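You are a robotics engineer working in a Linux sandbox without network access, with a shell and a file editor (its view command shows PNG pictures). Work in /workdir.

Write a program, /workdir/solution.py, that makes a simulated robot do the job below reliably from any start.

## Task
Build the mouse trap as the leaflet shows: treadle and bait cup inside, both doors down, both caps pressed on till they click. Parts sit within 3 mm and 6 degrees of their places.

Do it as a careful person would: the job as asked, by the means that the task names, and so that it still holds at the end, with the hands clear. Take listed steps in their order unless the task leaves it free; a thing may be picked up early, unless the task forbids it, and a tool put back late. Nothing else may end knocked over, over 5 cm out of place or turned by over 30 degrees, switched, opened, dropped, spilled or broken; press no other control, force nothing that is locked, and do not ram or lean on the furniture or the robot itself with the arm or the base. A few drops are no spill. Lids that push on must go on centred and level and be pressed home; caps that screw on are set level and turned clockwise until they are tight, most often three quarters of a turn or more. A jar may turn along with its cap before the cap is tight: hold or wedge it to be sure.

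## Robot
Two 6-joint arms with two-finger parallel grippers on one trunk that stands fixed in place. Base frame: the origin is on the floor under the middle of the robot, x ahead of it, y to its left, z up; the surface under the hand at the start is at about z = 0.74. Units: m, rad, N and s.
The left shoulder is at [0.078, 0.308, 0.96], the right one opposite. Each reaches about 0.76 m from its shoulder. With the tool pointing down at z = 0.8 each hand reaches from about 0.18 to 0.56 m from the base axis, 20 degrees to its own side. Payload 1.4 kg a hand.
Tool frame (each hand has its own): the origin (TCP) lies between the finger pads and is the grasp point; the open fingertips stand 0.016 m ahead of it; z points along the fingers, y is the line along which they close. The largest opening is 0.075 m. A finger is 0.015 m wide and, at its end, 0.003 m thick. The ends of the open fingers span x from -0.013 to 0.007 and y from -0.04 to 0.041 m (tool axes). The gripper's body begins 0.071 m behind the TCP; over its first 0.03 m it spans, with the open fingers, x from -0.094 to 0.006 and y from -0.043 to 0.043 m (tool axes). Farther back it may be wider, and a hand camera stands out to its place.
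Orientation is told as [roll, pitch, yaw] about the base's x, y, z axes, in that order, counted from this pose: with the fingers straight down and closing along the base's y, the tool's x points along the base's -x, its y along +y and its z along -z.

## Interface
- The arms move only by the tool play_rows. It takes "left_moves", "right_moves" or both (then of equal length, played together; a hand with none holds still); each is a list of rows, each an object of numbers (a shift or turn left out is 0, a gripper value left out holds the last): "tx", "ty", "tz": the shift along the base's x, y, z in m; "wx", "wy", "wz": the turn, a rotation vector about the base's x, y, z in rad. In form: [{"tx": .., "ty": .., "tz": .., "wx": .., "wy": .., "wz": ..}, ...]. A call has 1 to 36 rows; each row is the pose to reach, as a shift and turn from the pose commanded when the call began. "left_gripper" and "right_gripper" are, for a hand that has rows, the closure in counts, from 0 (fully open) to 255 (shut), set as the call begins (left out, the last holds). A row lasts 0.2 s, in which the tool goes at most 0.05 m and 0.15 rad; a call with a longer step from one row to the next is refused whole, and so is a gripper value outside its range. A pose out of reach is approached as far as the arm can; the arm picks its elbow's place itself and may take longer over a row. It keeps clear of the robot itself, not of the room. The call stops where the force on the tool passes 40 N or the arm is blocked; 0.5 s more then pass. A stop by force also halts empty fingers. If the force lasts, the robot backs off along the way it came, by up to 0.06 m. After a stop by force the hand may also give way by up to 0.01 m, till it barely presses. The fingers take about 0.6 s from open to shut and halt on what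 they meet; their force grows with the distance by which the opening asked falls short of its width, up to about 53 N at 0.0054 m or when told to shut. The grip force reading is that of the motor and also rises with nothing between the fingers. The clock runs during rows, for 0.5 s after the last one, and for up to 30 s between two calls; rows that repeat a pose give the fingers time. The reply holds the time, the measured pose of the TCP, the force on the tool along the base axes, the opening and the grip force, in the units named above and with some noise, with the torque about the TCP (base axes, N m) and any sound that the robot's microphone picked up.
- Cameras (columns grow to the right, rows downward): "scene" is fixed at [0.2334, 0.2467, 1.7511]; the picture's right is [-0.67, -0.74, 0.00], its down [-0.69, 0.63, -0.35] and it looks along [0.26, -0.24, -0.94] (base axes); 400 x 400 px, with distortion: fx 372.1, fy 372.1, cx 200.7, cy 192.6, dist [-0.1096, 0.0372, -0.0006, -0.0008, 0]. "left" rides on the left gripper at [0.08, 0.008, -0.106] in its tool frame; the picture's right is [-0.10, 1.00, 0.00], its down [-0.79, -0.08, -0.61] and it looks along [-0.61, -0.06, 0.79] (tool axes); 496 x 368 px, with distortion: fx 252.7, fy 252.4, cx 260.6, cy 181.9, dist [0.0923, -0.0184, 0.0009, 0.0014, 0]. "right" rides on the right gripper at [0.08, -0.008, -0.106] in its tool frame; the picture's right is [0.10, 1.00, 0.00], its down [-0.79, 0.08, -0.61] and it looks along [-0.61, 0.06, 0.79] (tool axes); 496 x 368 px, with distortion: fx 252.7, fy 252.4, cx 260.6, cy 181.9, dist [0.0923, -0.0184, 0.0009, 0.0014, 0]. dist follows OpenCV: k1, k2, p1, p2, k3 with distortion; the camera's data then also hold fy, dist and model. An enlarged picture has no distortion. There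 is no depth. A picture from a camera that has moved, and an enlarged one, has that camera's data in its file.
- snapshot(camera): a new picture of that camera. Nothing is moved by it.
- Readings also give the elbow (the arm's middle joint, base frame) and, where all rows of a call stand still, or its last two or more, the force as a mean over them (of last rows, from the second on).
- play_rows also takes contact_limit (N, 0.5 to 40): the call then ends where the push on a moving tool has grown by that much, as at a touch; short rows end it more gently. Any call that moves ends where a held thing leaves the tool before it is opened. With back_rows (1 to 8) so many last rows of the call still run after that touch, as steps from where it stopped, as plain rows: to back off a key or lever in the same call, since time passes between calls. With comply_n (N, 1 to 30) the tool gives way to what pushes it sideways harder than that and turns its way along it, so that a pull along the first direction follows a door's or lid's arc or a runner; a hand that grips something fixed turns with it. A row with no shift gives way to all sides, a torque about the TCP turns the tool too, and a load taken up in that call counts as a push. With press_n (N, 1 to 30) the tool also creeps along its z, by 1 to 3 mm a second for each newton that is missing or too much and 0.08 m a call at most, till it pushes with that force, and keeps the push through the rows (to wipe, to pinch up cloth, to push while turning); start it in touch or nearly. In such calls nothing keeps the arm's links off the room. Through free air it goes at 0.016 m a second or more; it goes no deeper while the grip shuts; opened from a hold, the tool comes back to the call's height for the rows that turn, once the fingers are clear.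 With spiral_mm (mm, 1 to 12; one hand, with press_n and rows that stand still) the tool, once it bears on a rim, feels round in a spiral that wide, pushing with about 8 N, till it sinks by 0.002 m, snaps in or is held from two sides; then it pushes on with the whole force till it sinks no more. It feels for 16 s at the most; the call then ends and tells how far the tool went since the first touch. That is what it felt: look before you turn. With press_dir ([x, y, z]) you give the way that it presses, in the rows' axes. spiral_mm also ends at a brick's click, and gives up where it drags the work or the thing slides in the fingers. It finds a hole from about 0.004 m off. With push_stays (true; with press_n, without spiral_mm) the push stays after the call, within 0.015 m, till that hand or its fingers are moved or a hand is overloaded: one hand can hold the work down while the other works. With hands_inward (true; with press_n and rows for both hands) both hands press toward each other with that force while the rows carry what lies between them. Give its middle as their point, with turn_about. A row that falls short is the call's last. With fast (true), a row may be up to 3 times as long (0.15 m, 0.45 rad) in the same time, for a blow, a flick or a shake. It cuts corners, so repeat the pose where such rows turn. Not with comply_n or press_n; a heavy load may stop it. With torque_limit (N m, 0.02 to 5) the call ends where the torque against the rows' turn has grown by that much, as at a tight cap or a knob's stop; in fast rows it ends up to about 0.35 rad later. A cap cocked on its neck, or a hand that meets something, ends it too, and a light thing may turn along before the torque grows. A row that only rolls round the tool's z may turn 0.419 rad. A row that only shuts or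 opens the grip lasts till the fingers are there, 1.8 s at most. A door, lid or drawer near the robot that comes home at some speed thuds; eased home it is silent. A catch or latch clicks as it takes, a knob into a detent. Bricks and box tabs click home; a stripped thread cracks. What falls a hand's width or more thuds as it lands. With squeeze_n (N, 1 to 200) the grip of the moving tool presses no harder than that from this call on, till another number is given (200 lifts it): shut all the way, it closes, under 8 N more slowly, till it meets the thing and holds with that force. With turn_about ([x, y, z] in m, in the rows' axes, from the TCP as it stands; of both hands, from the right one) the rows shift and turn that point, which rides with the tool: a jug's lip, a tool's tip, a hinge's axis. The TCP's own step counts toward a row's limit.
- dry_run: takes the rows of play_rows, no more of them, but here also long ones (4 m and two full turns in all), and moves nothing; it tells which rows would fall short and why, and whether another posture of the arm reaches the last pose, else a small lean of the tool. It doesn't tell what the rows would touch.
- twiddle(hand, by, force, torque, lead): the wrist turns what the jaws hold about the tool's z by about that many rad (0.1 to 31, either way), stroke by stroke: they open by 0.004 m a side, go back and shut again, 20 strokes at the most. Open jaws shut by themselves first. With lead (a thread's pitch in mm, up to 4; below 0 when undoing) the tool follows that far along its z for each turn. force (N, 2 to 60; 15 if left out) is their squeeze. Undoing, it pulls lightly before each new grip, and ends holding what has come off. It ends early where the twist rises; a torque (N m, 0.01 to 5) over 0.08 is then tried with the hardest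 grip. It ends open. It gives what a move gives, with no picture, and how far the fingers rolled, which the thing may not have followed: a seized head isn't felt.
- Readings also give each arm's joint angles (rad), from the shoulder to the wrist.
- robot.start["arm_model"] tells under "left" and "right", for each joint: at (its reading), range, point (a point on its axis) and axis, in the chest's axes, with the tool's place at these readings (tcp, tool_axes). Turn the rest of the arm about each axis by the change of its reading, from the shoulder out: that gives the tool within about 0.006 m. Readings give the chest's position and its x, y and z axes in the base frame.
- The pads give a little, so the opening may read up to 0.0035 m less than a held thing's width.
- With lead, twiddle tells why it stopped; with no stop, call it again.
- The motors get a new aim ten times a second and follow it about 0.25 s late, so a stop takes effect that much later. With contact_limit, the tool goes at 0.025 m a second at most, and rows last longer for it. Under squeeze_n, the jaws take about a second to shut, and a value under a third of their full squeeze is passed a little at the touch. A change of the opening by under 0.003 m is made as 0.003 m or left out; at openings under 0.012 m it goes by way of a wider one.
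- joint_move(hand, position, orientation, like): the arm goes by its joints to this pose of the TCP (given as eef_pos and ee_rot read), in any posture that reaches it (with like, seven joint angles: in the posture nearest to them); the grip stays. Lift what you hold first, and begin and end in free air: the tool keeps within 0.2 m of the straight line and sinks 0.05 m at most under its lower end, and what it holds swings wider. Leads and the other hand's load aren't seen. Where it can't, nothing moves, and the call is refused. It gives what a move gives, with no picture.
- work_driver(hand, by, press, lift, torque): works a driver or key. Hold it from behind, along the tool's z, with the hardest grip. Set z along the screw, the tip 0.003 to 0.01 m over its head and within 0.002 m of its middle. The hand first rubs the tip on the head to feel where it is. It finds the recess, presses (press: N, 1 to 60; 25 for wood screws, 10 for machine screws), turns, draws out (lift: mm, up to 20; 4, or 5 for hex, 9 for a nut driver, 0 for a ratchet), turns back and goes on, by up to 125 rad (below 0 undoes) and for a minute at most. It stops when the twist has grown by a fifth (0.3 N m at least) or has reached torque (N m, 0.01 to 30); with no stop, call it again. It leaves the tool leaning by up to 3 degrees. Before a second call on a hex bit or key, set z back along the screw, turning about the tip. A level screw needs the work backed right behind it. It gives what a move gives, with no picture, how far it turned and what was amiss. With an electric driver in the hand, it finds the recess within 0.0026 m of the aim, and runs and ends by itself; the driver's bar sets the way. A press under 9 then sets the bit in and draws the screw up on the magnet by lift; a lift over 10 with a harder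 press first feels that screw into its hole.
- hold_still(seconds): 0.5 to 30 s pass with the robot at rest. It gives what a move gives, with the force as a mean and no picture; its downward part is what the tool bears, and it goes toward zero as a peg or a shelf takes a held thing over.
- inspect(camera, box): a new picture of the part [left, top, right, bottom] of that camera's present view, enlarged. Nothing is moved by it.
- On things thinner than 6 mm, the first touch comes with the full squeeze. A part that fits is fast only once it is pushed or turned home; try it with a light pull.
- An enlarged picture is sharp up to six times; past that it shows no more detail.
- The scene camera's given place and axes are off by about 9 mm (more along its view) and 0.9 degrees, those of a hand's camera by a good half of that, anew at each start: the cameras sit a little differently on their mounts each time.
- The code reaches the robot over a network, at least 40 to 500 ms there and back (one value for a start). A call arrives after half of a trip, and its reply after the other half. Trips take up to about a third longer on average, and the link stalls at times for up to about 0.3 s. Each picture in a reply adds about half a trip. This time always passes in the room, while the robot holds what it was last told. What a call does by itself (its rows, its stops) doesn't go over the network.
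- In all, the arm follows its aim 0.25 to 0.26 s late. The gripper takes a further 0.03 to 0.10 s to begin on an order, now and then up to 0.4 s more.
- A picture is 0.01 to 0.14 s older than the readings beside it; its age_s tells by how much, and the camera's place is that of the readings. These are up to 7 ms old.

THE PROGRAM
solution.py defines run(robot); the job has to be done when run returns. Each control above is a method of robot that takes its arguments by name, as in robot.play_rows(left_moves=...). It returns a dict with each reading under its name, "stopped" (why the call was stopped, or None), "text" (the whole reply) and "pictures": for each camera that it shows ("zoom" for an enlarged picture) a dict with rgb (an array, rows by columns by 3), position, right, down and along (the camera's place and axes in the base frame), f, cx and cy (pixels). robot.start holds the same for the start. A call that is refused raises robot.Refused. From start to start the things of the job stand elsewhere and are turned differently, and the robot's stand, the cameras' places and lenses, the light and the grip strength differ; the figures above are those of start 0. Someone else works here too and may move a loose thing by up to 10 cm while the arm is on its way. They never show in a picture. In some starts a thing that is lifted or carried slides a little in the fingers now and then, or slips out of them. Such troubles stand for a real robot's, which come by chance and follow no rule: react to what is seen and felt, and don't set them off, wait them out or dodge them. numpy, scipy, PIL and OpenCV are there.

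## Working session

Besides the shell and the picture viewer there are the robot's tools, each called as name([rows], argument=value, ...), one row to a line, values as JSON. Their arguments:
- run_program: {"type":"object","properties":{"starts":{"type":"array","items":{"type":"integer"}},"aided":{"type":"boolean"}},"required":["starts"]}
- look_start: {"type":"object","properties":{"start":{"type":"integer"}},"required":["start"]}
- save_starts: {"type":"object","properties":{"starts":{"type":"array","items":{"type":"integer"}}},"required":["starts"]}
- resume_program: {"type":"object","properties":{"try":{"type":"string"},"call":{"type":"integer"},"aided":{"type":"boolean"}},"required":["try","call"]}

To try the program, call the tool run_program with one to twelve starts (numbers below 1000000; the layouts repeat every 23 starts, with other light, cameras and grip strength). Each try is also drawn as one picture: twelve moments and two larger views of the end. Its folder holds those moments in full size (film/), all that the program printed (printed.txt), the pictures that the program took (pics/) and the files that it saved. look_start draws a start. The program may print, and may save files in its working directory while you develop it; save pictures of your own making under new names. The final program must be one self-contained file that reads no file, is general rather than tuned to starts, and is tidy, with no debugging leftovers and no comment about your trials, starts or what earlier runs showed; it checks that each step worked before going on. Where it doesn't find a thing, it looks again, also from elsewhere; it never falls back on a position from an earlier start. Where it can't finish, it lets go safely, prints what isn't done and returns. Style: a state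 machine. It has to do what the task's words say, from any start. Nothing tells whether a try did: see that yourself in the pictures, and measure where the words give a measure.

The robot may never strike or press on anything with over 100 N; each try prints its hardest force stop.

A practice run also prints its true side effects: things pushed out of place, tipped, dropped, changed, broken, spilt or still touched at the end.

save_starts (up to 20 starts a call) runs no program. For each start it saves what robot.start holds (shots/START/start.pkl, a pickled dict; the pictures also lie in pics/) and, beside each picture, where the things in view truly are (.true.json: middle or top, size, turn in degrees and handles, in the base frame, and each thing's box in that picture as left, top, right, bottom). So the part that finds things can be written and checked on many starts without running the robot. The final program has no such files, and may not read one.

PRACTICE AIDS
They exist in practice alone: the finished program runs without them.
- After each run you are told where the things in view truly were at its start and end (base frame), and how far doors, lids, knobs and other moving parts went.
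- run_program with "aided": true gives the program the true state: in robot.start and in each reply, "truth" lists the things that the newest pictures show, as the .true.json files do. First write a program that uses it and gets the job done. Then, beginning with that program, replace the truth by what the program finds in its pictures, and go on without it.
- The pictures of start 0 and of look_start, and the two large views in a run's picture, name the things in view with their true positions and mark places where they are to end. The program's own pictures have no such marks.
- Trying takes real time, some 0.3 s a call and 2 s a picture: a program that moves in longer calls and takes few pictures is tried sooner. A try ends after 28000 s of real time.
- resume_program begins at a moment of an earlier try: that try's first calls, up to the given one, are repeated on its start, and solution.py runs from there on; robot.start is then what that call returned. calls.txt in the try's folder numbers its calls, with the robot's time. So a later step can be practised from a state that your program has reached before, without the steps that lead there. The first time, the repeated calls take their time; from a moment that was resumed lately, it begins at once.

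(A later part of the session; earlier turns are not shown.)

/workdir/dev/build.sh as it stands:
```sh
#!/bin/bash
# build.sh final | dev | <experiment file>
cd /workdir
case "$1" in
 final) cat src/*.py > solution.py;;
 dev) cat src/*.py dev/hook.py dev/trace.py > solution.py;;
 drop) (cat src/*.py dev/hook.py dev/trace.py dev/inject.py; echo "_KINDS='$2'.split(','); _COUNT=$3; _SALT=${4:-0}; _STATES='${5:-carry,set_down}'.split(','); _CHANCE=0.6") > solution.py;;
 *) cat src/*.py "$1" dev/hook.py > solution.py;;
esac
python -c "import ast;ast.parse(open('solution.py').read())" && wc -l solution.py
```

```bash
cd /workdir; cat src/d_rig.py src/i_eyes.py
```

```text
# ---------------------------------------------------------------- calibration

def camera_mount(name):
    s = SIDE[name]
    u, _, vt = np.linalg.svd([[-0.0975 * s, -0.787, -0.6092], [0.9952, -0.0771 * s, -0.0596 * s], [0, -0.6121, 0.7908]])
    return pose(u @ vt, (0.08, 0.008 * s, -0.106))


class Calibration:
    """A Kalman filter over each arm's joint offsets, sag and camera mount, the scene camera and the board."""
    ARM, SCENE, BOARD = {"left": 0, "right": 18}, slice(36, 42), slice(42, 48)
    PLAY = np.array([2.5, 1.5, 1.5, 2.0, 2.0, 2.0]) * 1e-3

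    def __init__(self, scene):
        arm = np.r_[[0.04] * 6, 0, 0.002, 0.003, 0.006, 0.015, 0, 4 * MM, 4 * MM, 6 * MM, [0.5 * DEG] * 3]
        self.P = np.diag(np.r_[arm, arm, 7 * MM, 7 * MM, 12 * MM, [0.8 * DEG] * 3, np.zeros(6)] ** 2)
        self.x = np.zeros(48)
        self.x[[7, 8, 9, 10]] = self.x[[25, 26, 27, 28]] = 0.001, 0.003, 0.008, 0.025
        self.given = {"scene": scene, "board": np.eye(4), **{name: camera_mount(name) for name in SIDE}}

    def offsets(self, name):
        return self.x[self.ARM[name]:][:6]

    def error(self, name, q):
        return self.offsets(name) + self.x[self.ARM[name]:][6:12] * gravity_load(name, q)

    def mount(self, name):
        return self.given[name] @ exp6(self.x[self.ARM[name]:][12:18])

    def scene(self):
        return self.given["scene"] @ exp6(self.x[self.SCENE])

    def board(self):
        return self.given["board"] @ exp6(self.x[self.BOARD])

    def set_board(self, T, doubt):
        self.given["board"] = T
        self.x[self.BOARD] = self.P[self.BOARD] = self.P[:, self.BOARD] = 0
        self.loosen_board(doubt)

    def loosen_board(self, doubt):
        self.P[self.BOARD, self.BOARD] += np.diag(np.array([1, 1, 0, 0, 0, 8]) * doubt) ** 2

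    def expect(self, measure, name=None):
        """A pose that follows from the state, how it changes with the state, and its covariance."""
        T, J = measure(), np.zeros((6, 48))
        for k in np.flatnonzero(np.diag(self.P)):
            self.x[k] += 1e-6
            D = inv(T) @ measure()
            self.x[k] -= 1e-6
            J[:, k] = D[[0, 1, 2, 2, 0, 1], [3, 3, 3, 1, 2, 0]] / 1e-6
        S = J @ self.P @ J.T + np.linalg.inv(belief(0.15, 0.05))
        if name:
            play = J[:, self.ARM[name]:][:, :6] * self.PLAY
            S += play @ play.T
        return T, J, S

    def absorb(self, expected, match):
        """Takes in a fit that was made with the expected pose and covariance as its prior."""
        T, J, S = expected
        gain = self.P @ J.T @ np.linalg.inv(S)
        self.x += gain @ log6(inv(T) @ match.T)
        self.P -= gain @ (S - np.linalg.inv(match.information)) @ gain.T
        self.P = (self.P + self.P.T) / 2


# ---------------------------------------------------------------- one arm

OPEN, STEP = 75 * MM, 4.5 * MM
PAD = shift(-1.5 * MM, 0, 8 * MM)
REST = np.array([0, -0.5, 2.1, 1.25, np.pi / 2, 0])
STIFFNESS = np.array([400, 450, 300, 40, 40, 40])


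def in_fingers(hold, mm, degrees):
    """Prior for a held thing: the pads fix it, but for a shift in their plane and a turn in it."""
    to_pad = carried(inv(PAD) @ hold)
    return to_pad.T @ belief((mm, 0.3, mm), (0.8, degrees, 0.8)) @ to_pad


class Trouble(Exception):
    """Something keeps the present step from going on."""


class Hand:
    """An arm with its gripper and camera.

    q is the joint angles as read, and aim is where the joints come to rest, on average, under the present command.
    load is the thing in the fingers, hold its pose in the tool frame, and held the mean and prior for measuring that.
    heard is what the microphone has picked up since the load was taken.
    """

    def __init__(self, robot, name, calibration):
        self.robot, self.name, self.calibration = robot, name, calibration
        self.lens = View(robot.start["pictures"][name])
        self.load = self.hold = self.held = self.gripped = None
        self.heard = ""
        self.read(robot.start)
        self.aim, self.looks = self.joints(), 0

    def read(self, reply):
        self.q = np.delete(reply[self.name + "_joint angles"], 2)
        self.width = reply[self.name + "_width"]
        self.heard += str(reply.get("heard", ""))

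    def dropped(self):
        return bool(self.load) and self.width < self.gripped / 2

    def bodies(self):
        """The gripper and its load, each as shape and pose in the tool frame."""
        return [(gripper_shape(self.width), np.eye(4))] + ([(self.load.shape, self.hold)] if self.load else [])

    def joints(self):
        return self.q + self.calibration.error(self.name, self.q)

    def tool(self):
        return forward(self.name, self.joints())

    def mount(self):
        return self.calibration.mount(self.name)

    def camera(self):
        return self.tool() @ self.mount()

    def aimed(self):
        return forward(self.name, self.aim)

    def as_read(self, q):
        """The tool pose that the robot reads when its joints truly stand at q."""
        return forward(self.name, q - self.calibration.error(self.name, q - self.calibration.error(self.name, q)))

    def allows(self, q):
        return within_limits(q, 0.1, 0.75) & within_limits(q - self.calibration.offsets(self.name), 0.1, 0.6)

    def strain(self, T):
        """How awkward tool poses are for this arm; infinite where it cannot take them."""
        q = inverse(self.name, T)
        cost = ((np.maximum(1.3 - q[..., 2], 0) / 0.55) ** 2 + 0.5 * (q[..., 3] / 1.45) ** 8
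                + 0.5 * (q[..., 4] - np.pi / 2) ** 2 + 0.7 * (q[..., 5] / 1.95) ** 6)
        return np.where(self.allows(q) & (T[..., 2, 2] < -0.3), cost, np.inf)

    def sees_foot(self, grip):
        """Whether the foot of a thing that is held by this grip is in the camera's view."""
        return self.lens.shows(self.lens.pixels(inv(grip.G @ self.mount())[:3, 3]), 20)

    def solve(self, T):
        q = inverse(self.name, T)
        if not within_limits(q - self.calibration.offsets(self.name), 0.02, 0.48):
            raise Trouble("a pose is out of reach")
        return q

    def play(self, aims, **options):
        """Aims at these joint angles, one row for each; tells whether all rows were played."""
        for k in range(0, len(aims), 36):
            start, rows = self.as_read(self.aim), []
            for T in map(self.as_read, aims[k:k + 36]):
                step = np.r_[T[:3, 3] - start[:3, 3], Rotation.from_matrix(T[:3, :3] @ start[:3, :3].T).as_rotvec()]
                rows.append(dict(zip(("tx", "ty", "tz", "wx", "wy", "wz"), step.tolist())))
            reply = self.robot.play_rows(**{self.name + "_moves": rows}, **options)
            self.read(reply)
            whole = not reply["stopped"] and "as far as the arm can" not in reply["text"]
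            self.aim = aims[k:k + 36][-1] if whole else self.joints()
            if self.dropped():
                raise Trouble(f"the {self.load.kind.name} has slipped out of the fingers")
            if not whole:
                return False
        return True

    def steps(self, way, stride, start=None):
        """The way through these joint angles, cut into rows that go no farther than stride."""
        if not np.isfinite(way).all():
            raise Trouble("a pose is out of reach")
        rows = [self.aim if start is None else start]
        for q in way:
            poses = forward(self.name, np.linspace(rows[-1], q, 7))
            longest = max(max(d / stride, a / min(0.12, 5 * stride)) for d, a in map(gap, poses, poses[1:]))
            rows += list(np.linspace(rows[-1], q, int(6 * longest) + 2)[1:])
        return rows[1:]

    def go(self, rows):
        if not self.play(rows):
            raise Trouble("the arm was stopped")

    def travel(self, way, stride):
        self.aim, self.looks = self.joints(), 0
        self.go(self.steps(way, stride))

    def rise(self, height, onward=()):
        """Goes slowly straight up, then briskly along the onward joint angles."""
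        heights = np.linspace(0, max(height, MM), int(max(height, 0) / (10 * MM)) + 2)[1:]
        rows = self.steps([inverse(self.name, shift(z=z) @ self.aimed()) for z in heights], 0.006)
        self.go(rows + self.steps(onward, 0.02, rows[-1]))

    def settle(self, T, via=()):
        """Comes to T from a little above, each joint always from the same side, so that friction acts alike."""
        if len(via):
            self.aim, self.looks = self.joints(), 0
        q = self.solve(T)
        up = 3 * (q - inverse(self.name, shift(z=-5 * MM) @ T))
        back = np.where(np.abs(up) > 0.016, up, np.where(up < -0.003, -0.016, 0.016))
        self.go(self.steps([*via, q + back], 0.015) + [q + back * k / 3 for k in (3, 2, 1, 0)])

    def reckon(self, moved, free=True):
        """Takes in a look that showed the work moved by so much. In free air it also tells where the arm rests."""
        aim = moved @ self.aimed()
        if free:
            self.looks = 1 if gap(aim, self.tool())[0] > 3 * MM else min(self.looks + 1, 3)
            aim = blend(aim, self.tool(), 1 / self.looks)
        q = inverse(self.name, aim)
        self.aim = q if np.isfinite(q).all() else self.joints()

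    def descend(self, T):
        """Goes straight down onto T in short steps till something holds it up; returns how far above T it ends."""
        height = max(self.aimed()[2, 3] - T[2, 3], 0)
        for z in np.linspace(height, 0, int(height / STEP) + 2):
            rows = self.steps([self.solve(shift(z=z) @ T)], STEP)
            if not self.play(rows + rows[-1:]) or self.tool()[2, 3] - T[2, 3] - z > STEP:
                break
        return self.tool()[2, 3] - T[2, 3]

    def glide(self, T):
        self.go(self.steps([self.solve(blend(self.aimed(), T, share)) for share in (0.33, 0.67, 1, 1)], STEP))

    def press(self, T, force):
        """Pushes straight down from tool pose T: each joint is aimed past it by what its spring then has to bear."""
        q = self.solve(T)
        heights = (forward(self.name, np.vstack([q, q + 1e-5 * np.eye(6)])) @ PAD)[:, 2, 3]
        rows = self.steps([q - force * (heights[1:] - heights[0]) / 1e-5 / STIFFNESS], 0.003)
        return self.play(rows + rows[-1:] * 2)

    def relax(self):
        """Takes back the part of the command that only presses on something."""
        self.play(self.steps([self.joints()], 0.003))

    def grip(self, width, squeeze=200):
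        counts = round(255 * (1 - np.clip(width, 0, OPEN) / OPEN))
        self.play([self.aim] * 7, squeeze_n=squeeze, **{self.name + "_gripper": counts})

    def take(self, thing, hold):
        self.load, self.gripped, self.heard, thing.stand, thing.quality = thing, self.width, "", None, 0.0
        self.trust(hold, 1.2, 0.7)

    def trust(self, hold, mm, degrees):
        self.hold, self.held = hold, (hold, in_fingers(hold, mm, degrees))

    def picture(self, points=None, margin=0):
        """A picture that frames these world points with a margin in pixels, or else the whole view."""
        size = self.lens.size
        middle, span = size / 2, size
        if points is not None:
            uv = np.clip(self.lens.pixels(apply(inv(self.camera()), points)), 0, size)
            span = size * np.clip(((np.ptp(uv, axis=0) + 2 * margin) / size).max(), 0.42, 1)
            middle = np.clip((uv.min(0) + uv.max(0)) / 2, span / 2, size - span / 2)
        box = np.r_[middle - span / 2, middle + span / 2].round().astype(int).tolist()
        return View(self.robot.inspect(camera=self.name, box=box)["pictures"]["zoom"])


# ---------------------------------------------------------------- looking

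def best_of(matches):
    return max(matches, key=lambda match: match.quality * min(1, match.count / 12))


def track(views, shape, T, prior, screens, reach, widths=FINE):
    """The better of the fits from the expected pose and from the likeliest place within reach of it."""
    view = views[0]
    offset, _ = slide(view, shape, T, min(reach * view.f / max(apply(T, shape.middle)[2], 0.1), 150), screens,
                      2.0 if widths is FINE else 3.0)
    starts = [T] + [swung(view, shape, T, offset)] * bool(np.linalg.norm(offset) > 2)
    return best_of([fit(views, shape, start, prior, screens, widths, T) for start in starts])


def track_part(view, kind, T, prior, screens, reach):
    """Tracks a loose part, and makes sure that the fit is not one that only looks alike."""
    if kind is TUNNEL:
        return Weave(view, kind.shape, T, screens).fit(T, prior, screens)
    match = track([view], kind.shape, T, prior, screens, reach)
    if kind is TREADLE and (other := fit([view], kind.shape, match.T @ HALF_TURN, prior, screens)).quality > match.quality + 0.03:
        return other
    return match


class Eyes:
    """Keeps the world and the calibration in step with what the cameras show."""

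    def __init__(self, robot, world, hands, calibration):
        self.robot, self.world, self.hands, self.calibration = robot, world, hands, calibration

    def sharp_view(self, camera):
        """All that a camera shows, enlarged, and the plain picture of it."""
        whole = self.robot.snapshot(camera=camera)["pictures"][camera]
        size = np.tile(whole["rgb"].shape[1::-1], 2)
        boxes = [(size * [x, y, x + 6, y + 6] // 16).tolist() for y in (0, 5, 10) for x in (0, 5, 10)]
        return stitched(whole, [self.robot.inspect(camera=camera, box=box)["pictures"]["zoom"] for box in boxes]), whole

    def scene_view(self):
        (view, whole), camera = self.sharp_view("scene"), self.calibration.scene()
        self.world.table.take_in(View(whole), camera)
        view.blind |= silhouette(view, FRAME.shape.corners[:1], inv(camera))
        for hand in self.hands:
            blind_arm(view, camera, hand.name, hand.joints())
        return view, camera

    def hand_view(self, hand, sharp=False):
        view = self.sharp_view(hand.name)[0] if sharp else hand.picture()
        fingers = silhouette(view, gripper_shape(hand.width, False).corners, inv(hand.mount()))
        view.blind |= cv2.dilate(fingers, np.ones((11, 11)))
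        return view, hand.camera()

    def screens(self, hand, *skip):
        """All that may hide something from the hand's camera."""
        back = inv(hand.camera())
        if hand.load:
            hand.load.T = hand.tool() @ hand.hold
        return [(gripper_shape(hand.width, False), inv(hand.mount()), MM)] + [
            (thing.shape, back @ thing.T, 0.5 * MM) for thing in self.world.things[1:] if thing not in skip]

    def find_leaflet(self, view, camera):
        world = self.world
        T = Sight(view, camera, world.table).search(LEAFLET)
        if T is not None:
            world.things = [thing for thing in world.things if thing.kind is not LEAFLET]
            world.add(LEAFLET, T)

    def find_board(self, view, camera):
        """Finds the board, with all that is built on it, in a view of the scene camera; tells whether it is found."""
        world, calibration, board = self.world, self.calibration, self.world.board
        kind = Kind("board", board.shape if board else BOARD.shape, 1, BOARD.look, rest=BOARD_TOP)
        T = Sight(view, camera, world.table, world.of(LEAFLET)).search(kind)
        if T is None:
            return False
        if board:
            T = min((T, T @ HALF_TURN), key=lambda T: gap(T, board.T)[1])
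        if not board or gap(T, board.T)[0] > 8 * MM or gap(T, board.T)[1] > 4 * DEG:
            calibration.set_board(BOARD.levelled(T), 0.05)
            expected = calibration.expect(lambda: inv(calibration.scene()) @ calibration.board())
            calibration.absorb(expected, fit([view], kind.shape, expected[0], np.linalg.inv(expected[2])))
            world.board = board or world.add(BOARD, T)
            world.board.T = calibration.board()
        return True

    def settle_flip(self, hand):
        """Makes sure from near by which end of the bare board is which."""
        board = self.world.board
        view, T = hand.picture(apply(board.T, board.shape.hull), 20), inv(hand.camera()) @ board.T
        same, flipped = (fit([view], board.shape, T @ R, belief(2, 1), self.screens(hand, board)) for R in (np.eye(4), HALF_TURN))
        if flipped.quality > same.quality + 0.03:
            board.T = board.T @ HALF_TURN
            self.calibration.set_board(board.T, 3 * MM)

    def audit(self, view, camera, things):
        """Forgets those of the things in whose place the bare table shows."""
        sight = Sight(view, camera, self.world.table, self.world.of(LEAFLET, BOARD))
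        for thing in things:
            if sight.bare(thing):
                self.world.forget(thing)

    def take_stock(self, view, camera):
        """Searches a view for the parts that are missing."""
        world = self.world
        sight = Sight(view, camera, world.table, world.of(LEAFLET, BOARD, *PARTS) + world.ghosts)
        for kind in PARTS:
            while kind in world.missing() and (T := sight.search(kind)) is not None:
                sight.cover(kind.shape, world.add(kind, kind.levelled(T)).T)
            for rack in world.of(RACK) if kind is DOOR else ():
                sight.cover(rack.shape, rack.T)

    def close_sight(self, hand, kind):
        """A sharp sight for finding a fallen part, which may lie on the board, next to its like."""
        world = self.world
        self.measure_board(hand, [hand.picture()])
        twins = [Thing(kind, world.board.T @ T) for seat, T in world.built.items() if seat.kind is kind]
        return Sight(*self.hand_view(hand, True), world.table, world.of(LEAFLET, *PARTS) + twins, [world.board])

    def measure_fingers(self, hand, reach):
        """Learns from the fingers in the picture how the camera sits on the hand."""
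        shape = finger_outline(hand.width)
        view = hand.picture(apply(hand.tool(), shape.points), 30)
        expected = T, _, S = self.calibration.expect(lambda: inv(hand.mount()))
        start = glided(view, shape, T, slide(view, shape, T, reach)[0], Z)
        match = fit([view], shape, start, np.linalg.inv(S), (), (8, 5, 3, 2, 1.2, 1) if reach > 5 else (3, 2, 1.2, 1), T)
        if match.quality > 0.3:
            self.calibration.absorb(expected, match)

    def expect_board(self, hand):
        return self.calibration.expect(lambda: inv(hand.camera()) @ self.calibration.board(), hand.name)

    def measure_board(self, hand, views, reach=0.01, learn=True):
        """The board's pose as the hand sees it, or None. Without learn the arm may be bent by a push."""
        board, screens = self.world.board, self.screens(hand, self.world.board)
        expected = T, _, S = self.expect_board(hand)
        slack = carried(inv(T) @ inv(hand.mount()))
        slack = 0 if learn else slack @ np.linalg.inv(belief(3, 0.7)) @ slack.T
        match = track(views, board.shape, T, np.linalg.inv(S + slack), screens, reach, FINE if reach < 0.02 else COARSE)
        if match.quality < GOOD_FIT or match.count < 30:
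            return None
        seen = hand.camera() @ match.T
        if learn:
            surprise = log6(inv(T) @ match.T)
            if surprise @ np.linalg.solve(S, surprise) > 40:
                self.calibration.loosen_board(np.linalg.norm(surprise[:3]) + MM)
                expected = self.expect_board(hand)
                match = fit(views, board.shape, match.T, np.linalg.inv(expected[2]), screens, mean=T)
            self.calibration.absorb(expected, match)
            board.T = self.calibration.board()
            seen = hand.camera() @ match.T
        return seen

    def measure_loose(self, hand, thing, reach=6 * MM):
        """The pose of a loose thing as the hand sees it from near by, or None."""
        kind, view = thing.kind, hand.picture(apply(thing.T, thing.shape.hull), 25)
        if kind is BOARD:
            return self.measure_board(hand, [view])
        camera = hand.camera()
        match = track_part(view, kind, inv(camera) @ thing.T, loose(kind, thing.T, 4, 4), self.screens(hand, thing), reach)
        if match.quality < GOOD_FIT:
            return None
        self.world.move(thing, (kind.levelled if kind.stands(thing.T) else kind.at_rest)(camera @ match.T))
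        return camera @ match.T

    def find_again(self, hand, thing):
        """Looks for a part in and round the place where it was last seen; tells whether it is found."""
        world, kind = self.world, thing.kind
        if not kind.stands(thing.T):
            return self.measure_loose(hand, thing, 12 * MM) is not None
        view, camera = self.hand_view(hand)
        screens, back = self.screens(hand, thing, thing.stand), inv(camera)
        known = [one for one in world.of(LEAFLET, BOARD, *PARTS) if one is not thing]
        places = [thing.T, Sight(view, camera, world.table, known).search(kind)]
        matches = [track_part(view, kind, back @ T, loose(kind, kind.levelled(T), 5, 5), screens, 8 * MM)
                   for T in places if T is not None]
        matches[0].quality += 0.05
        match = best_of(matches)
        self.audit(view, camera, [one for one in self.near(thing.T) if one is not thing])
        if match.quality < GOOD_FIT:
            return False
        world.move(thing, kind.like(kind.levelled(camera @ match.T), thing.T))
        return self.measure_loose(hand, thing) is not None or gap(thing.T, places[0])[0] > 0.02

    def near(self, T):
        return [one for one in self.world.of(*PARTS) if np.linalg.norm(one.T[:2, 3] - T[:2, 3]) < 0.16]

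    def measure_held(self, hand):
        """Measures how the thing sits in the fingers, and whether it has slid in them; returns the picture."""
        thing, mount = hand.load, hand.mount()
        view = hand.picture(apply(hand.tool() @ hand.hold, thing.shape.hull), 40)
        screens, (mean, prior) = self.screens(hand, thing), hand.held
        widths = FINE[2:] if thing.quality else FINE
        match = fit([view], thing.shape, inv(mount) @ hand.hold, prior, screens, widths, inv(mount) @ mean)
        if match.quality < max(GOOD_FIT + 0.1, (thing.quality or 0.72) - 0.06):
            wide = in_fingers(hand.hold, 6, 12)
            slips = [PAD @ exp6([x * MM, 0, z * MM, 0, angle * DEG, 0]) @ inv(PAD) @ hand.hold
                     for x, z in ((0, 0), (0, 4), (0, 8), (4, 2), (-4, 2)) for angle in (0, -7, 7, -16, 16, -28, 28)]
            other = best_of([fit([view], thing.shape, inv(mount) @ T, wide, screens, (8, 5, 3, 1.5, 1)) for T in slips])
            if other.quality > max(GOOD_FIT, match.quality + 0.1):
                match = other
                hand.trust(mount @ match.T, 1.2, 1.5)
        if match.quality > 0.3:
            hand.hold = mount @ match.T
            if not thing.quality:
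                hand.trust(hand.hold, 0.5, 0.4)
        thing.quality = match.quality
        return view

    def sees_seated(self, hand, seat, local):
        """Whether the hand's camera shows that a part sits in the seat, turned as in pose local."""
        board, kind, rest = self.world.board, seat.kind, self.world.assembly(seat)
        views = [hand.picture(apply(board.T @ local, kind.shape.hull), 40), hand.picture()]
        before, board.shape = board.shape, joined([(rest, np.eye(4)), (kind.shape, local)])
        seen, board.shape = self.measure_board(hand, views), before
        if seen is None:
            return False
        T, prior = inv(hand.camera()) @ seen, belief(1.5, (1, 1, 0.5 if kind.round else 2))
        match = track(views[:1], kind.shape, T @ local, prior, self.screens(hand, board) + [(rest, T, 0)], 5 * MM)
        return match.quality > GOOD_FIT and seat.takes(inv(T) @ match.T)
```

```bash
cd /workdir; dev/build.sh dev; cat dev/hook.py dev/trace.py dev/inject.py; cat dev/ev.sh dev/n.sh; ls -ld --time-style=full-iso runs/019* runs/021* | head -20
```

```text
2899 solution.py

# ======================================================== development hook (not part of the final program)
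import pickle as _pk, os as _os, time as _tm, traceback as _tb
np.set_printoptions(precision=4, suppress=True, linewidth=200)
class _Rec:
    def __init__(s, robot):
        s._r = robot; s.start = robot.start; s.Refused = robot.Refused; s.n = 0; s.truth = robot.start.get('truth')
        s.f = open('log.pks', 'wb'); s._put('start', {}, robot.start)
    def _put(s, name, k, r):
        if isinstance(r, dict):
            r = dict(r); r['pictures'] = {c: {**p, 'rgb': cv2.imencode('.png', p['rgb'], [cv2.IMWRITE_PNG_COMPRESSION, 1])[1].tobytes()} for c, p in r.get('pictures', {}).items()}
        _pk.dump((name, k, r), s.f); s.f.flush()
    def __getattr__(s, name):
        def call(**k):
            s.n += 1; _G['n'] = s.n
            try: r = getattr(s._r, name)(**k)
            except s.Refused as e:
                s._put(name, k, 'refused: ' + str(e)); note('REFUSED', name, e); raise
            s._put(name, k, r)
            if r.get('truth'): s.truth = r['truth']
            if 'time' in r: _G['t'] = r['time']
            if r.get('stopped'): note('STOP', r['stopped'][:110])
            extra = {a: b for a, b in r.items() if not a.startswith(('left_', 'right_', 'chest', 'stop', 'time', 'text', 'pictures', 'truth')) and 'times; it has' not in a and 'joints allow' not in a and a != 'taken'}
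            if extra: note('EXTRA', str(extra)[:300])
            return r
        return call
_G = {'n': 0, 't': 0, 'f': None, 'k': 0}
def note(*a):
    if _G['f'] is None: _G['f'] = open('notes.txt', 'w')
    print('[%d %.0fs]' % (_G['n'], _G['t']), *a, file=_G['f'], flush=True)
def mmdeg(T):
    d = log6(T) if np.ndim(T) == 2 else T
    return '(%.2f %.2f %.2f | %.2f %.2f %.2f)' % (*(d[:3] / MM), *(d[3:] / DEG))
_run = run
def run(robot):
    t0 = _tm.process_time()
    try: _run(robot if isinstance(robot, _Rec) or type(robot).__name__ == "Replay" else _Rec(robot))
    except Exception:
        note(_tb.format_exc()); print(_tb.format_exc()[-600:])
    print('calls', _G['n'], 'cpu %.0f' % (_tm.process_time() - t0))

# ---- tracing
import functools as _ft
_G['shots'] = []; _G['truth'] = {}
def _draw(view, shape, T, screens, T0=None):
    im = np.ascontiguousarray(np.clip(view.rgb[:, :, ::-1] * 1.4, 0, 255).astype(np.uint8))
    i, X_, uv, n, _ = outline(view, shape, T, screens)
    for p, m in zip(uv, n):
        t = np.array([-m[1], m[0]]) * 0.7
        cv2.line(im, tuple(np.rint((p - t) * 16).astype(int).tolist()), tuple(np.rint((p + t) * 16).astype(int).tolist()), (255, 0, 255), 1, cv2.LINE_AA, 4)
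    return np.ascontiguousarray(im[::-1, ::-1])
_fit = fit
def fit(views, shape, T, prior, screens=(), widths=(4, 2.5, 1.5, 1), mean=None):
    m = _fit(views, shape, T, prior, screens, widths, mean)
    m.dbg = (views, shape, screens, T if mean is None else mean); _G['last'] = m
    return m
_best = best_of
def best_of(ms):
    m = _best(ms); _G['last'] = m; _G['all'] = ms
    return m
def _shot(tag):
    m = _G.get('last')
    if m is None: return ''
    views, shape, screens, mean = m.dbg
    _os.makedirs('ov', exist_ok=True); _G['k'] += 1
    im = _draw(views[0], shape, m.T, screens)
    cv2.putText(im, '%d c%d %s q%.2f' % (_G['k'], _G['n'], tag, m.quality), (4, 16), 0, 0.5, (0, 255, 255), 1, cv2.LINE_AA)
    cv2.imwrite('ov/%03d.jpg' % _G['k'], im, [cv2.IMWRITE_JPEG_QUALITY, 88])
    sd = np.sqrt(np.diag(np.linalg.inv(m.information)))
    return '#%d q%.2f n%d d%s sd(%.1f %.1f %.1f|%.1f %.1f %.1f)' % (_G['k'], m.quality, m.count, mmdeg(inv(mean) @ m.T), *(sd[:3] / MM), *(sd[3:] / DEG))
def _wrap(cls, name, after):
    f = getattr(cls, name)
    @_ft.wraps(f)
    def g(self, *a, **k):
        r = f(self, *a, **k); after(self, r, *a, **k); return r
    setattr(cls, name, g)
def _truth(job_robot, kind, T):
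    c = [t for t in (job_robot.truth or []) if t['name'].split()[-1] == kind.name]
    if not c: return ''
    p = apply(T, kind.shape.middle)
    t = min(c, key=lambda t: np.hypot(*(p[:2] - t['centre'][:2]))); f = 360 / kind.folds
    return ' truth%s yaw%.0f' % (np.round((p - t['centre']) / MM, 1), (yaw_of(T) / DEG - t['yaw'] + f / 2) % f - f / 2)
_wrap(Eyes, 'measure_fingers', lambda s, r, h, reach: note(' fingers', _shot('fingers')))
_wrap(Eyes, 'measure_board', lambda s, r, h, *a, **k: note(' board', _shot('board'), 'FAIL' if r is None else _truth(s.robot, BOARD, r)))
_wrap(Eyes, 'measure_loose', lambda s, r, h, th, *a: th.kind is BOARD or note(' loose', _shot('loose'), 'FAIL' if r is None else _truth(s.robot, th.kind, r)))
_wrap(Eyes, 'measure_held', lambda s, r, h: note(' held', _shot('held'), 'w%.1f' % (h.width / MM), _truth(s.robot, h.load.kind, h.tool() @ h.hold)))
_wrap(Eyes, 'sees_seated', lambda s, r, h, seat, local: note(' built', seat.kind.name, _shot('built'), 'ok' if r else 'FAIL'))
_wrap(Weave, 'fit', lambda s, r, *a: _G.update(last=r))
_wrap(Eyes, 'find_board', lambda s, r, *a: note(' scene board', r and _truth(s.robot, BOARD, s.world.board.T)))
_wrap(Eyes, 'take_stock', lambda s, r, *a: note(' stock', [t.kind.name + _truth(s.robot, t.kind, t.T) for t in s.world.of(*PARTS)], 'missing', [k.name for k in s.world.missing()]))
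_wrap(World, 'forget', lambda s, r, th: note(' forget', th.kind.name))
_wrap(Hand, 'settle', lambda s, r, T, via=(): note(' settle', mmdeg(np.r_[s.tool()[:3, 3] - T[:3, 3], log6(inv(T) @ s.tool())[3:]]), 'looks', s.looks))
_wrap(Hand, 'descend', lambda s, r, T: note(' descend %.1f' % (r / MM), mmdeg(np.r_[s.tool()[:3, 3] - T[:3, 3], log6(inv(T) @ s.tool())[3:]]), 'lags', _G['lags'][-8:], 'F', s.force))
_wrap(Hand, 'press', lambda s, r, T, f: note(' press', f, mmdeg(np.r_[s.tool()[:3, 3] - T[:3, 3], log6(inv(T) @ s.tool())[3:]]), 'F', s.force, s.heard))
_G['lags'] = []
_wrap(Hand, 'play', lambda s, r, *a, **k: _G['lags'].append(round(float(s.tool()[2, 3] - s.aimed()[2, 3]) / MM, 1)))
_wrap(Hand, 'grip', lambda s, r, w, *a: note(' grip %.1f -> %.1f' % (w / MM, s.width / MM)))
_rd = Hand.read
def _read(s, reply):
    _rd(s, reply); s.force = reply.get(s.name + '_ft_force')
Hand.read = _read
_wrap(Job, 'sight_goal', lambda s, r, **k: note('  off', mmdeg(inv(s.goal) @ s.place.hand.tool() @ s.place.hand.hold), 'side %.2f up %.2f' % tuple(np.array(s.off_goal()) / MM), 'F', s.place.hand.force))
def _mv(s, r):
    if r: note('MOVE', r[0].thing.kind.name, r[0].hand.name, 'lean %.0f' % (np.arccos(-r[0].grip.G[2, 2]) / DEG), 'w%.0f' % (r[0].grip.width / MM), 'cost %.1f %.1f' % (r[0].cost, r[1].cost), r[0].T[:2, 3], '->', 'seat' if r[1].seat else r[1].T[:2, 3])
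_wrap(Planner, 'next_move', _mv)
def _state(name):
    f = getattr(Job, name)
    @_ft.wraps(f)
    def g(self):
        note(name.upper(), 'cpu %.0f' % _tm.process_time()); _G['state'] = name
        try: return f(self)
        except Trouble as t: note('TROUBLE', t); raise
    setattr(Job, name, g)
import re as _re, inspect as _ins
for _n, _f in list(vars(Job).items()):
    if callable(_f) and _f.__code__.co_argcount == 1 and not hasattr(_f, '__wrapped__') and _n not in ('run', 'off_goal', 'astray') and not _ins.isgeneratorfunction(_f): _state(_n)

def _hunt(s, r, near, likely=()):
    _os.makedirs('hunts', exist_ok=True); _G['h'] = _G.get('h', 0) + 1
    js = sorted(_G['js'], key=lambda j: -j[0]); _G['js'] = []
    ims = []
    for v in s.views:
        T = js[0][2] if js else None
        im = _draw(v, s.kind.shape, T, s.screens) if T is not None else v.rgb[::-1, ::-1, ::-1].copy()
        c = v.size - v.pixels(apply(v.at, apply(T, s.kind.shape.middle) if r is not None else np.r_[near[:2], 0.76])); h = 250 if r is not None else 480
        ims.append(cv2.resize(window(im, c - h, c + h), (500, 500), interpolation=cv2.INTER_AREA))
    cv2.imwrite('hunts/%d.jpg' % _G['h'], np.hstack(ims))
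    _pk.dump(dict(kind=s.kind.name, near=near, likely=likely, T=r, table=(t := s.sights[0].table).cells, things=[(th.kind.name, th.T) for th in _G['job'].world.things[1:]], built=[(st.kind.name, T) for st, T in _G['job'].world.built.items()],
        sights=[dict(png=cv2.imencode('.png', g.view.rgb)[1].tobytes(), blind=cv2.imencode('.png', g.view.blind)[1].tobytes(), f=g.view.f, centre=g.view.centre, camera=g.camera) for g in s.sights]), open('hunts/%d.pkl' % _G['h'], 'wb'))
    note(' HUNTED', _G['h'], s.kind.name, [(round(float(j[0])), round(float(j[1]), 2)) for j in js[:4]], 'NONE' if r is None else 'at %s up %s low %.1f' % (r[:3, 3].round(3), r[2, :3].round(2), (lowest(s.kind.shape, r) - TABLE_Z) / MM) + _truth(_G['job'].robot, s.kind, r))
_G['js'] = []
_wrap(Hunt, 'judged', lambda s, r, T: _G['js'].append(r))
_wrap(Hunt, 'search', _hunt)
_wrap(Job, '__init__', lambda s, r, robot: _G.update(job=s))

# ---- practice only: let things go while they are carried, to exercise the recovery
_INJ = {}
def _injecting(s, name):
    inner = _Rec.__getattr__(s, name)
    if name != 'play_rows': return inner
    def call(**k):
        job = _G.get('job'); side = 'left' if 'left_moves' in k else 'right'
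        hand = job and job.hands[side == 'right']; rows = k[side + '_moves']
        if 'rng' not in _INJ:
            _INJ['rng'] = rng = np.random.default_rng(int(abs(s.start['left_eef_pos'][0] * 1e4 + s.start['right_eef_pos'][1] * 1e7)) + _SALT)
            _INJ['todo'] = list(rng.choice(_KINDS, _COUNT, replace=False)); note('INJECT plan', _INJ['todo'])
        if not (hand and hand.load and hand.load.kind.name in _INJ['todo'] and _G.get('state') in _STATES and len(rows) > 3) or _INJ['rng'].random() > _CHANCE:
            return inner(**k)
        _INJ['todo'].remove(hand.load.kind.name)
        n = int(_INJ['rng'].integers(1, len(rows) - 1))
        inner(**{side + '_moves': rows[:n]})
        rel = []
        for r in rows[n:n + 3]:
            a, b = (np.array([x[c] for c in ('tx', 'ty', 'tz', 'wx', 'wy', 'wz')]) for x in (rows[n - 1], r))
            rel.append(dict(zip(('tx', 'ty', 'tz', 'wx', 'wy', 'wz'), np.r_[b[:3] - a[:3], (Rotation.from_rotvec(b[3:]) * Rotation.from_rotvec(a[3:]).inv()).as_rotvec()].tolist())))
        inner(**{side + '_moves': rel, side + '_gripper': max(0, int(255 * (1 - (hand.width + 0.016) / OPEN)))})
        r = dict(inner(**{side + '_moves': [{'tx': 0}] * 7, side + '_gripper': 255})); r['stopped'] = 'injected'
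        note('INJECTED', hand.load.kind.name, _G['state'], np.round(r[side + '_eef_pos'], 3), 'w', r[side + '_width'])
        return r
    return call
class _Inj(_Rec):
    __getattr__ = _injecting
_run2 = run
def run(robot): _run2(_Inj(robot))
#!/bin/bash
# ev.sh RUN : events after the first drop or trouble
for f in /workdir/runs/*$1*/notes.txt; do echo "== $f"; grep -E "MOVE|TROUBLE|HUNTED|INJECT|REFUSED|EXTRA|REROUTE|UNJAM|WITHDRAW|GIVE_UP|Error|FAIL" $f | grep -v -E "'heard': '(snap|thud)'}" | sed -E 's/ sd\([^)]*\)//; s/ cpu [0-9]+//; s/ d\([^)]*\)//; s/ [0-9]+s\]/]/; s/np\.str_//g; s/ lean / /; s/ cost//; s/  +/ /g; s/\), \([0-9]+, [0-9.]+\), \([0-9]+, [0-9.]+\)\]/)]/' | awk -v all=${2:-0} '{ if ($2!="MOVE" || hot>0 || all) print; if ($2!="MOVE") hot=2; else hot-- }' | cut -c1-150; done
#!/bin/bash
# n.sh RUN N : the last N notes
f=$(ls -d /workdir/runs/*$1 | tail -1)
tail -n ${2:-20} $f/notes.txt | sed -E 's/ sd\([^)]*\)//; s/ cpu [0-9]+//' | cut -c1-${3:-170}
drwxr-xr-x 5 agent agent 4096 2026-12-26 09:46:07.276477616 +0000 runs/019_start47
drwxr-xr-x 6 agent agent 4096 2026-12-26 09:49:23.380468809 +0000 runs/019_start48
drwxr-xr-x 6 agent agent 4096 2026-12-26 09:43:44.952484007 +0000 runs/019_start49
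drwxr-xr-x 6 agent agent 4096 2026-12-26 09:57:03.396448150 +0000 runs/019_start50
drwxr-xr-x 6 agent agent 4096 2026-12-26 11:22:54.480216821 +0000 runs/021_start54
drwxr-xr-x 6 agent agent 4096 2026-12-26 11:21:43.840219993 +0000 runs/021_start55
drwxr-xr-x 6 agent agent 4096 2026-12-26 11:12:51.772243888 +0000 runs/021_start56
drwxr-xr-x 6 agent agent 4096 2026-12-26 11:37:30.212177493 +0000 runs/021_start57
drwxr-xr-x 6 agent agent 4096 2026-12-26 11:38:51.612173837 +0000 runs/021_start58
drwxr-xr-x 6 agent agent 4096 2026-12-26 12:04:37.892104395 +0000 runs/021_start59
```

run_program(starts=[60,61,62,63,65,66], aided=true)

```text
start 60: the program ran to its end; ended at 3388 s after 1862 calls; force stops 0; side effects: none; picture: runs/026_start60/film.png
truly, at the start (base frame, m): trap board middle [0.534, 0.135, 0.784], turned -84.0 degrees; trap treadle middle [0.37, 0.096, 0.754], turned -73.0 degrees; bait cup middle [0.551, 0.333, 0.752], turned 126.0 degrees; mesh tunnel middle [0.59, 0.446, 0.77], turned -102.0 degrees; carrying handle middle [0.409, -0.161, 0.759], turned 49.0 degrees; door guide middle [0.4, 0.427, 0.779], turned -111.0 degrees; drop door middle [0.56, -0.151, 0.797], turned -90.0 degrees; door guide middle [0.441, 0.307, 0.779], turned -86.0 degrees; drop door middle [0.56, -0.207, 0.797], turned -90.0 degrees; push cap middle [0.441, -0.009, 0.748], turned -20.0 degrees; push cap middle [0.446, -0.252, 0.748], turned 52.0 degrees
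truly, at the end (base frame, m): trap board middle [0.426, -0.067, 0.784], turned -83.0 degrees; trap treadle middle [0.425, -0.044, 0.768], turned -83.0 degrees; bait cup middle [0.431, -0.105, 0.766], turned 73.0 degrees; mesh tunnel middle [0.426, -0.066, 0.784], turned 96.0 degrees; carrying handle middle [0.427, -0.067, 0.833], turned 97.0 degrees; door guide middle [0.417, 0.012, 0.793], turned -84.0 degrees; drop door middle [0.418, 0.011, 0.805], turned -84.0 degrees; door guide middle [0.436, -0.145, 0.793], turned -83.0 degrees; drop door middle [0.437, -0.145, 0.805], turned 96.0 degrees; push cap middle [0.555, -0.341, 0.748], turned -16.0 degrees; push cap middle [0.431, -0.316, 0.748], turned 149.0 degrees
check: the treadle is not seen in its place
carry: the guide has slipped out of the fingers
lift: the guide has slipped out of the fingers
carry: the tunnel has slipped out of the fingers
carry: the cap is not seen in the fingers
carry: the cap is not seen in the fingers
carry: the cap is not seen in the fingers
carry: the cap is not seen in the fingers
carry: the cap is not seen in the fingers
carry: the cap has slipped out of the fingers
carry: the cap is not seen in the fingers
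carry: the cap is not seen in the fingers
carry: the cap is not seen in the fingers
set_down: the cap has slipped out of the fingers
carry: the cap is not seen in the fingers
Not built in: cap, cap
calls 1862 cpu 1425

start 61: the program ran to its end; ended at 1629 s after 852 calls; force stops 0; side effects: none; picture: runs/026_start61/film.png
truly, at the start (base frame, m): trap board middle [0.452, 0.211, 0.784], turned 109.0 degrees; trap treadle middle [0.333, -0.009, 0.754], turned 153.0 degrees; bait cup middle [0.313, 0.422, 0.752], turned -18.0 degrees; mesh tunnel middle [0.395, 0.539, 0.77], turned 152.0 degrees; carrying handle middle [0.325, -0.239, 0.759], turned -163.0 degrees; door guide middle [0.407, 0.421, 0.779], turned -74.0 degrees; drop door middle [0.46, -0.151, 0.797], turned -90.0 degrees; door guide middle [0.364, 0.372, 0.779], turned -94.0 degrees; drop door middle [0.46, -0.207, 0.797], turned -90.0 degrees; push cap middle [0.246, 0.251, 0.748], turned -43.0 degrees; push cap middle [0.229, 0.159, 0.748], turned -22.0 degrees; mouse trap leaflet middle [0.694, 0.15, 0.873], turned -90.0 degrees
truly, at the end (base frame, m): trap board middle [0.328, -0.003, 0.784], turned 94.0 degrees; trap treadle middle [0.329, -0.025, 0.768], turned 94.0 degrees; bait cup middle [0.325, 0.036, 0.766], turned -133.0 degrees; mesh tunnel middle [0.328, -0.002, 0.784], turned 94.0 degrees; carrying handle middle [0.328, -0.003, 0.833], turned -86.0 degrees; door guide middle [0.322, 0.076, 0.793], turned -86.0 degrees; drop door middle [0.323, 0.076, 0.805], turned -86.0 degrees; door guide middle [0.334, -0.081, 0.793], turned -86.0 degrees; drop door middle [0.334, -0.081, 0.805], turned -86.0 degrees; push cap middle [0.285, -0.006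, 0.827], turned 21.0 degrees; push cap middle [0.37, 0.0, 0.827], turned 42.0 degrees
grasp: the fingers do not hold the tunnel as they should
The trap is built.
calls 852 cpu 346

start 62: the program ran to its end; ended at 1119 s after 676 calls; force stops 0; side effects: none; picture: runs/026_start62/film.png
truly, at the start (base frame, m): trap board middle [0.517, 0.141, 0.784], turned 99.0 degrees; trap treadle middle [0.397, 0.082, 0.754], turned -169.0 degrees; bait cup middle [0.39, 0.183, 0.752], turned -120.0 degrees; mesh tunnel middle [0.579, 0.412, 0.77], turned 12.0 degrees; carrying handle middle [0.639, 0.019, 0.759], turned 11.0 degrees; door guide middle [0.465, 0.511, 0.779], turned -99.0 degrees; drop door middle [0.56, -0.151, 0.797], turned -90.0 degrees; door guide middle [0.417, 0.361, 0.779], turned -126.0 degrees; drop door middle [0.56, -0.207, 0.797], turned -90.0 degrees; push cap middle [0.339, 0.066, 0.748], turned -132.0 degrees
truly, at the end (base frame, m): trap board middle [0.416, -0.071, 0.784], turned 84.0 degrees; trap treadle middle [0.415, -0.094, 0.768], turned 84.0 degrees; bait cup middle [0.421, -0.033, 0.766], turned -125.0 degrees; mesh tunnel middle [0.416, -0.07, 0.784], turned -96.0 degrees; carrying handle middle [0.417, -0.071, 0.833], turned 84.0 degrees; door guide middle [0.408, -0.149, 0.793], turned -96.0 degrees; drop door middle [0.409, -0.15, 0.805], turned -96.0 degrees; door guide middle [0.425, 0.008, 0.793], turned -96.0 degrees; drop door middle [0.426, 0.008, 0.805], turned -96.0 degrees; push cap middle [0.374, -0.066, 0.827], turned 73.0 degrees; push cap middle [0.459, -0.075, 0.827], turned -169.0 degrees
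The trap is built.
calls 676 cpu 231

start 63: the program ran to its end; ended at 950 s after 656 calls; force stops 0; side effects: none; picture: runs/026_start63/film.png
truly, at the start (base frame, m): trap board middle [0.539, 0.027, 0.784], turned -98.0 degrees; trap treadle middle [0.349, 0.052, 0.754], turned -75.0 degrees; bait cup middle [0.532, 0.185, 0.752], turned -177.0 degrees; mesh tunnel middle [0.584, 0.308, 0.77], turned -115.0 degrees; carrying handle middle [0.443, -0.299, 0.759], turned -169.0 degrees; door guide middle [0.455, 0.354, 0.779], turned -79.0 degrees; drop door middle [0.56, -0.251, 0.797], turned -90.0 degrees; door guide middle [0.438, 0.271, 0.779], turned -98.0 degrees; drop door middle [0.56, -0.307, 0.797], turned -90.0 degrees; push cap middle [0.409, 0.143, 0.748], turned -79.0 degrees; push cap middle [0.494, -0.363, 0.748], turned 61.0 degrees
truly, at the end (base frame, m): trap board middle [0.441, -0.048, 0.784], turned -99.0 degrees; trap treadle middle [0.445, -0.025, 0.768], turned -98.0 degrees; bait cup middle [0.436, -0.086, 0.766], turned 129.0 degrees; mesh tunnel middle [0.442, -0.047, 0.784], turned 81.0 degrees; carrying handle middle [0.442, -0.049, 0.833], turned -99.0 degrees; door guide middle [0.453, 0.03, 0.793], turned -99.0 degrees; drop door middle [0.454, 0.029, 0.805], turned -99.0 degrees; door guide middle [0.43, -0.126, 0.793], turned -99.0 degrees; drop door middle [0.431, -0.127, 0.805], turned 81.0 degrees; push cap middle [0.399, -0.042, 0.827], turned -73.0 degrees; push cap middle [0.484, -0.055, 0.827], turned 98.0 degrees
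The trap is built.
calls 656 cpu 180

start 65: the program ran to its end; ended at 1182 s after 716 calls; force stops 0; side effects: none; picture: runs/026_start65/film.png
truly, at the start (base frame, m): trap board middle [0.482, 0.179, 0.784], turned 56.0 degrees; trap treadle middle [0.433, 0.563, 0.754], turned -155.0 degrees; bait cup middle [0.359, -0.03, 0.752], turned -1.0 degrees; mesh tunnel middle [0.63, 0.448, 0.77], turned 71.0 degrees; carrying handle middle [0.554, -0.037, 0.759], turned 55.0 degrees; door guide middle [0.507, 0.472, 0.779], turned -92.0 degrees; drop door middle [0.56, -0.151, 0.797], turned -90.0 degrees; door guide middle [0.406, 0.394, 0.779], turned -89.0 degrees; drop door middle [0.56, -0.207, 0.797], turned -90.0 degrees; push cap middle [0.417, 0.004, 0.748], turned 149.0 degrees
truly, at the end (base frame, m): trap board middle [0.421, -0.154, 0.784], turned 70.0 degrees; trap treadle middle [0.415, -0.176, 0.768], turned 70.0 degrees; bait cup middle [0.435, -0.119, 0.766], turned -20.0 degrees; mesh tunnel middle [0.421, -0.155, 0.784], turned 70.0 degrees; carrying handle middle [0.421, -0.154, 0.833], turned 70.0 degrees; door guide middle [0.448, -0.081, 0.793], turned -110.0 degrees; drop door middle [0.448, -0.08, 0.805], turned -110.0 degrees; door guide middle [0.394, -0.229, 0.793], turned 70.0 degrees; drop door middle [0.395, -0.229, 0.805], turned -110.0 degrees; push cap middle [0.381, -0.14, 0.827], turned 12.0 degrees; push cap middle [0.462, -0.169, 0.827], turned 115.0 degrees
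The trap is built.
calls 716 cpu 224

start 66: the program ran to its end; ended at 1625 s after 908 calls; force stops 0; side effects: none; picture: runs/026_start66/film.png
truly, at the start (base frame, m): trap board middle [0.496, 0.094, 0.784], turned -71.0 degrees; trap treadle middle [0.372, 0.262, 0.754], turned -99.0 degrees; bait cup middle [0.488, 0.275, 0.752], turned -83.0 degrees; mesh tunnel middle [0.582, 0.338, 0.77], turned -81.0 degrees; carrying handle middle [0.494, -0.316, 0.759], turned -31.0 degrees; door guide middle [0.548, 0.508, 0.779], turned -83.0 degrees; drop door middle [0.56, -0.151, 0.797], turned -90.0 degrees; door guide middle [0.434, 0.419, 0.779], turned -119.0 degrees; drop door middle [0.56, -0.207, 0.797], turned -90.0 degrees; push cap middle [0.378, 0.153, 0.748], turned -129.0 degrees; push cap middle [0.53, -0.105, 0.748], turned 134.0 degrees
truly, at the end (base frame, m): trap board middle [0.428, -0.073, 0.784], turned -101.0 degrees; trap treadle middle [0.433, -0.05, 0.768], turned -101.0 degrees; bait cup middle [0.42, -0.111, 0.766], turned -154.0 degrees; mesh tunnel middle [0.428, -0.074, 0.784], turned -101.0 degrees; carrying handle middle [0.428, -0.074, 0.833], turned -101.0 degrees; door guide middle [0.413, -0.151, 0.793], turned -101.0 degrees; drop door middle [0.442, 0.004, 0.805], turned -101.0 degrees; door guide middle [0.442, 0.004, 0.793], turned -101.0 degrees; drop door middle [0.414, -0.151, 0.805], turned -101.0 degrees; push cap middle [0.385, -0.065, 0.827], turned -140.0 degrees; push cap middle [0.47, -0.081, 0.827], turned 62.0 degrees
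grasp: the fingers do not hold the tunnel as they should
check: the tunnel is not seen in its place
The trap is built.
calls 908 cpu 404
```

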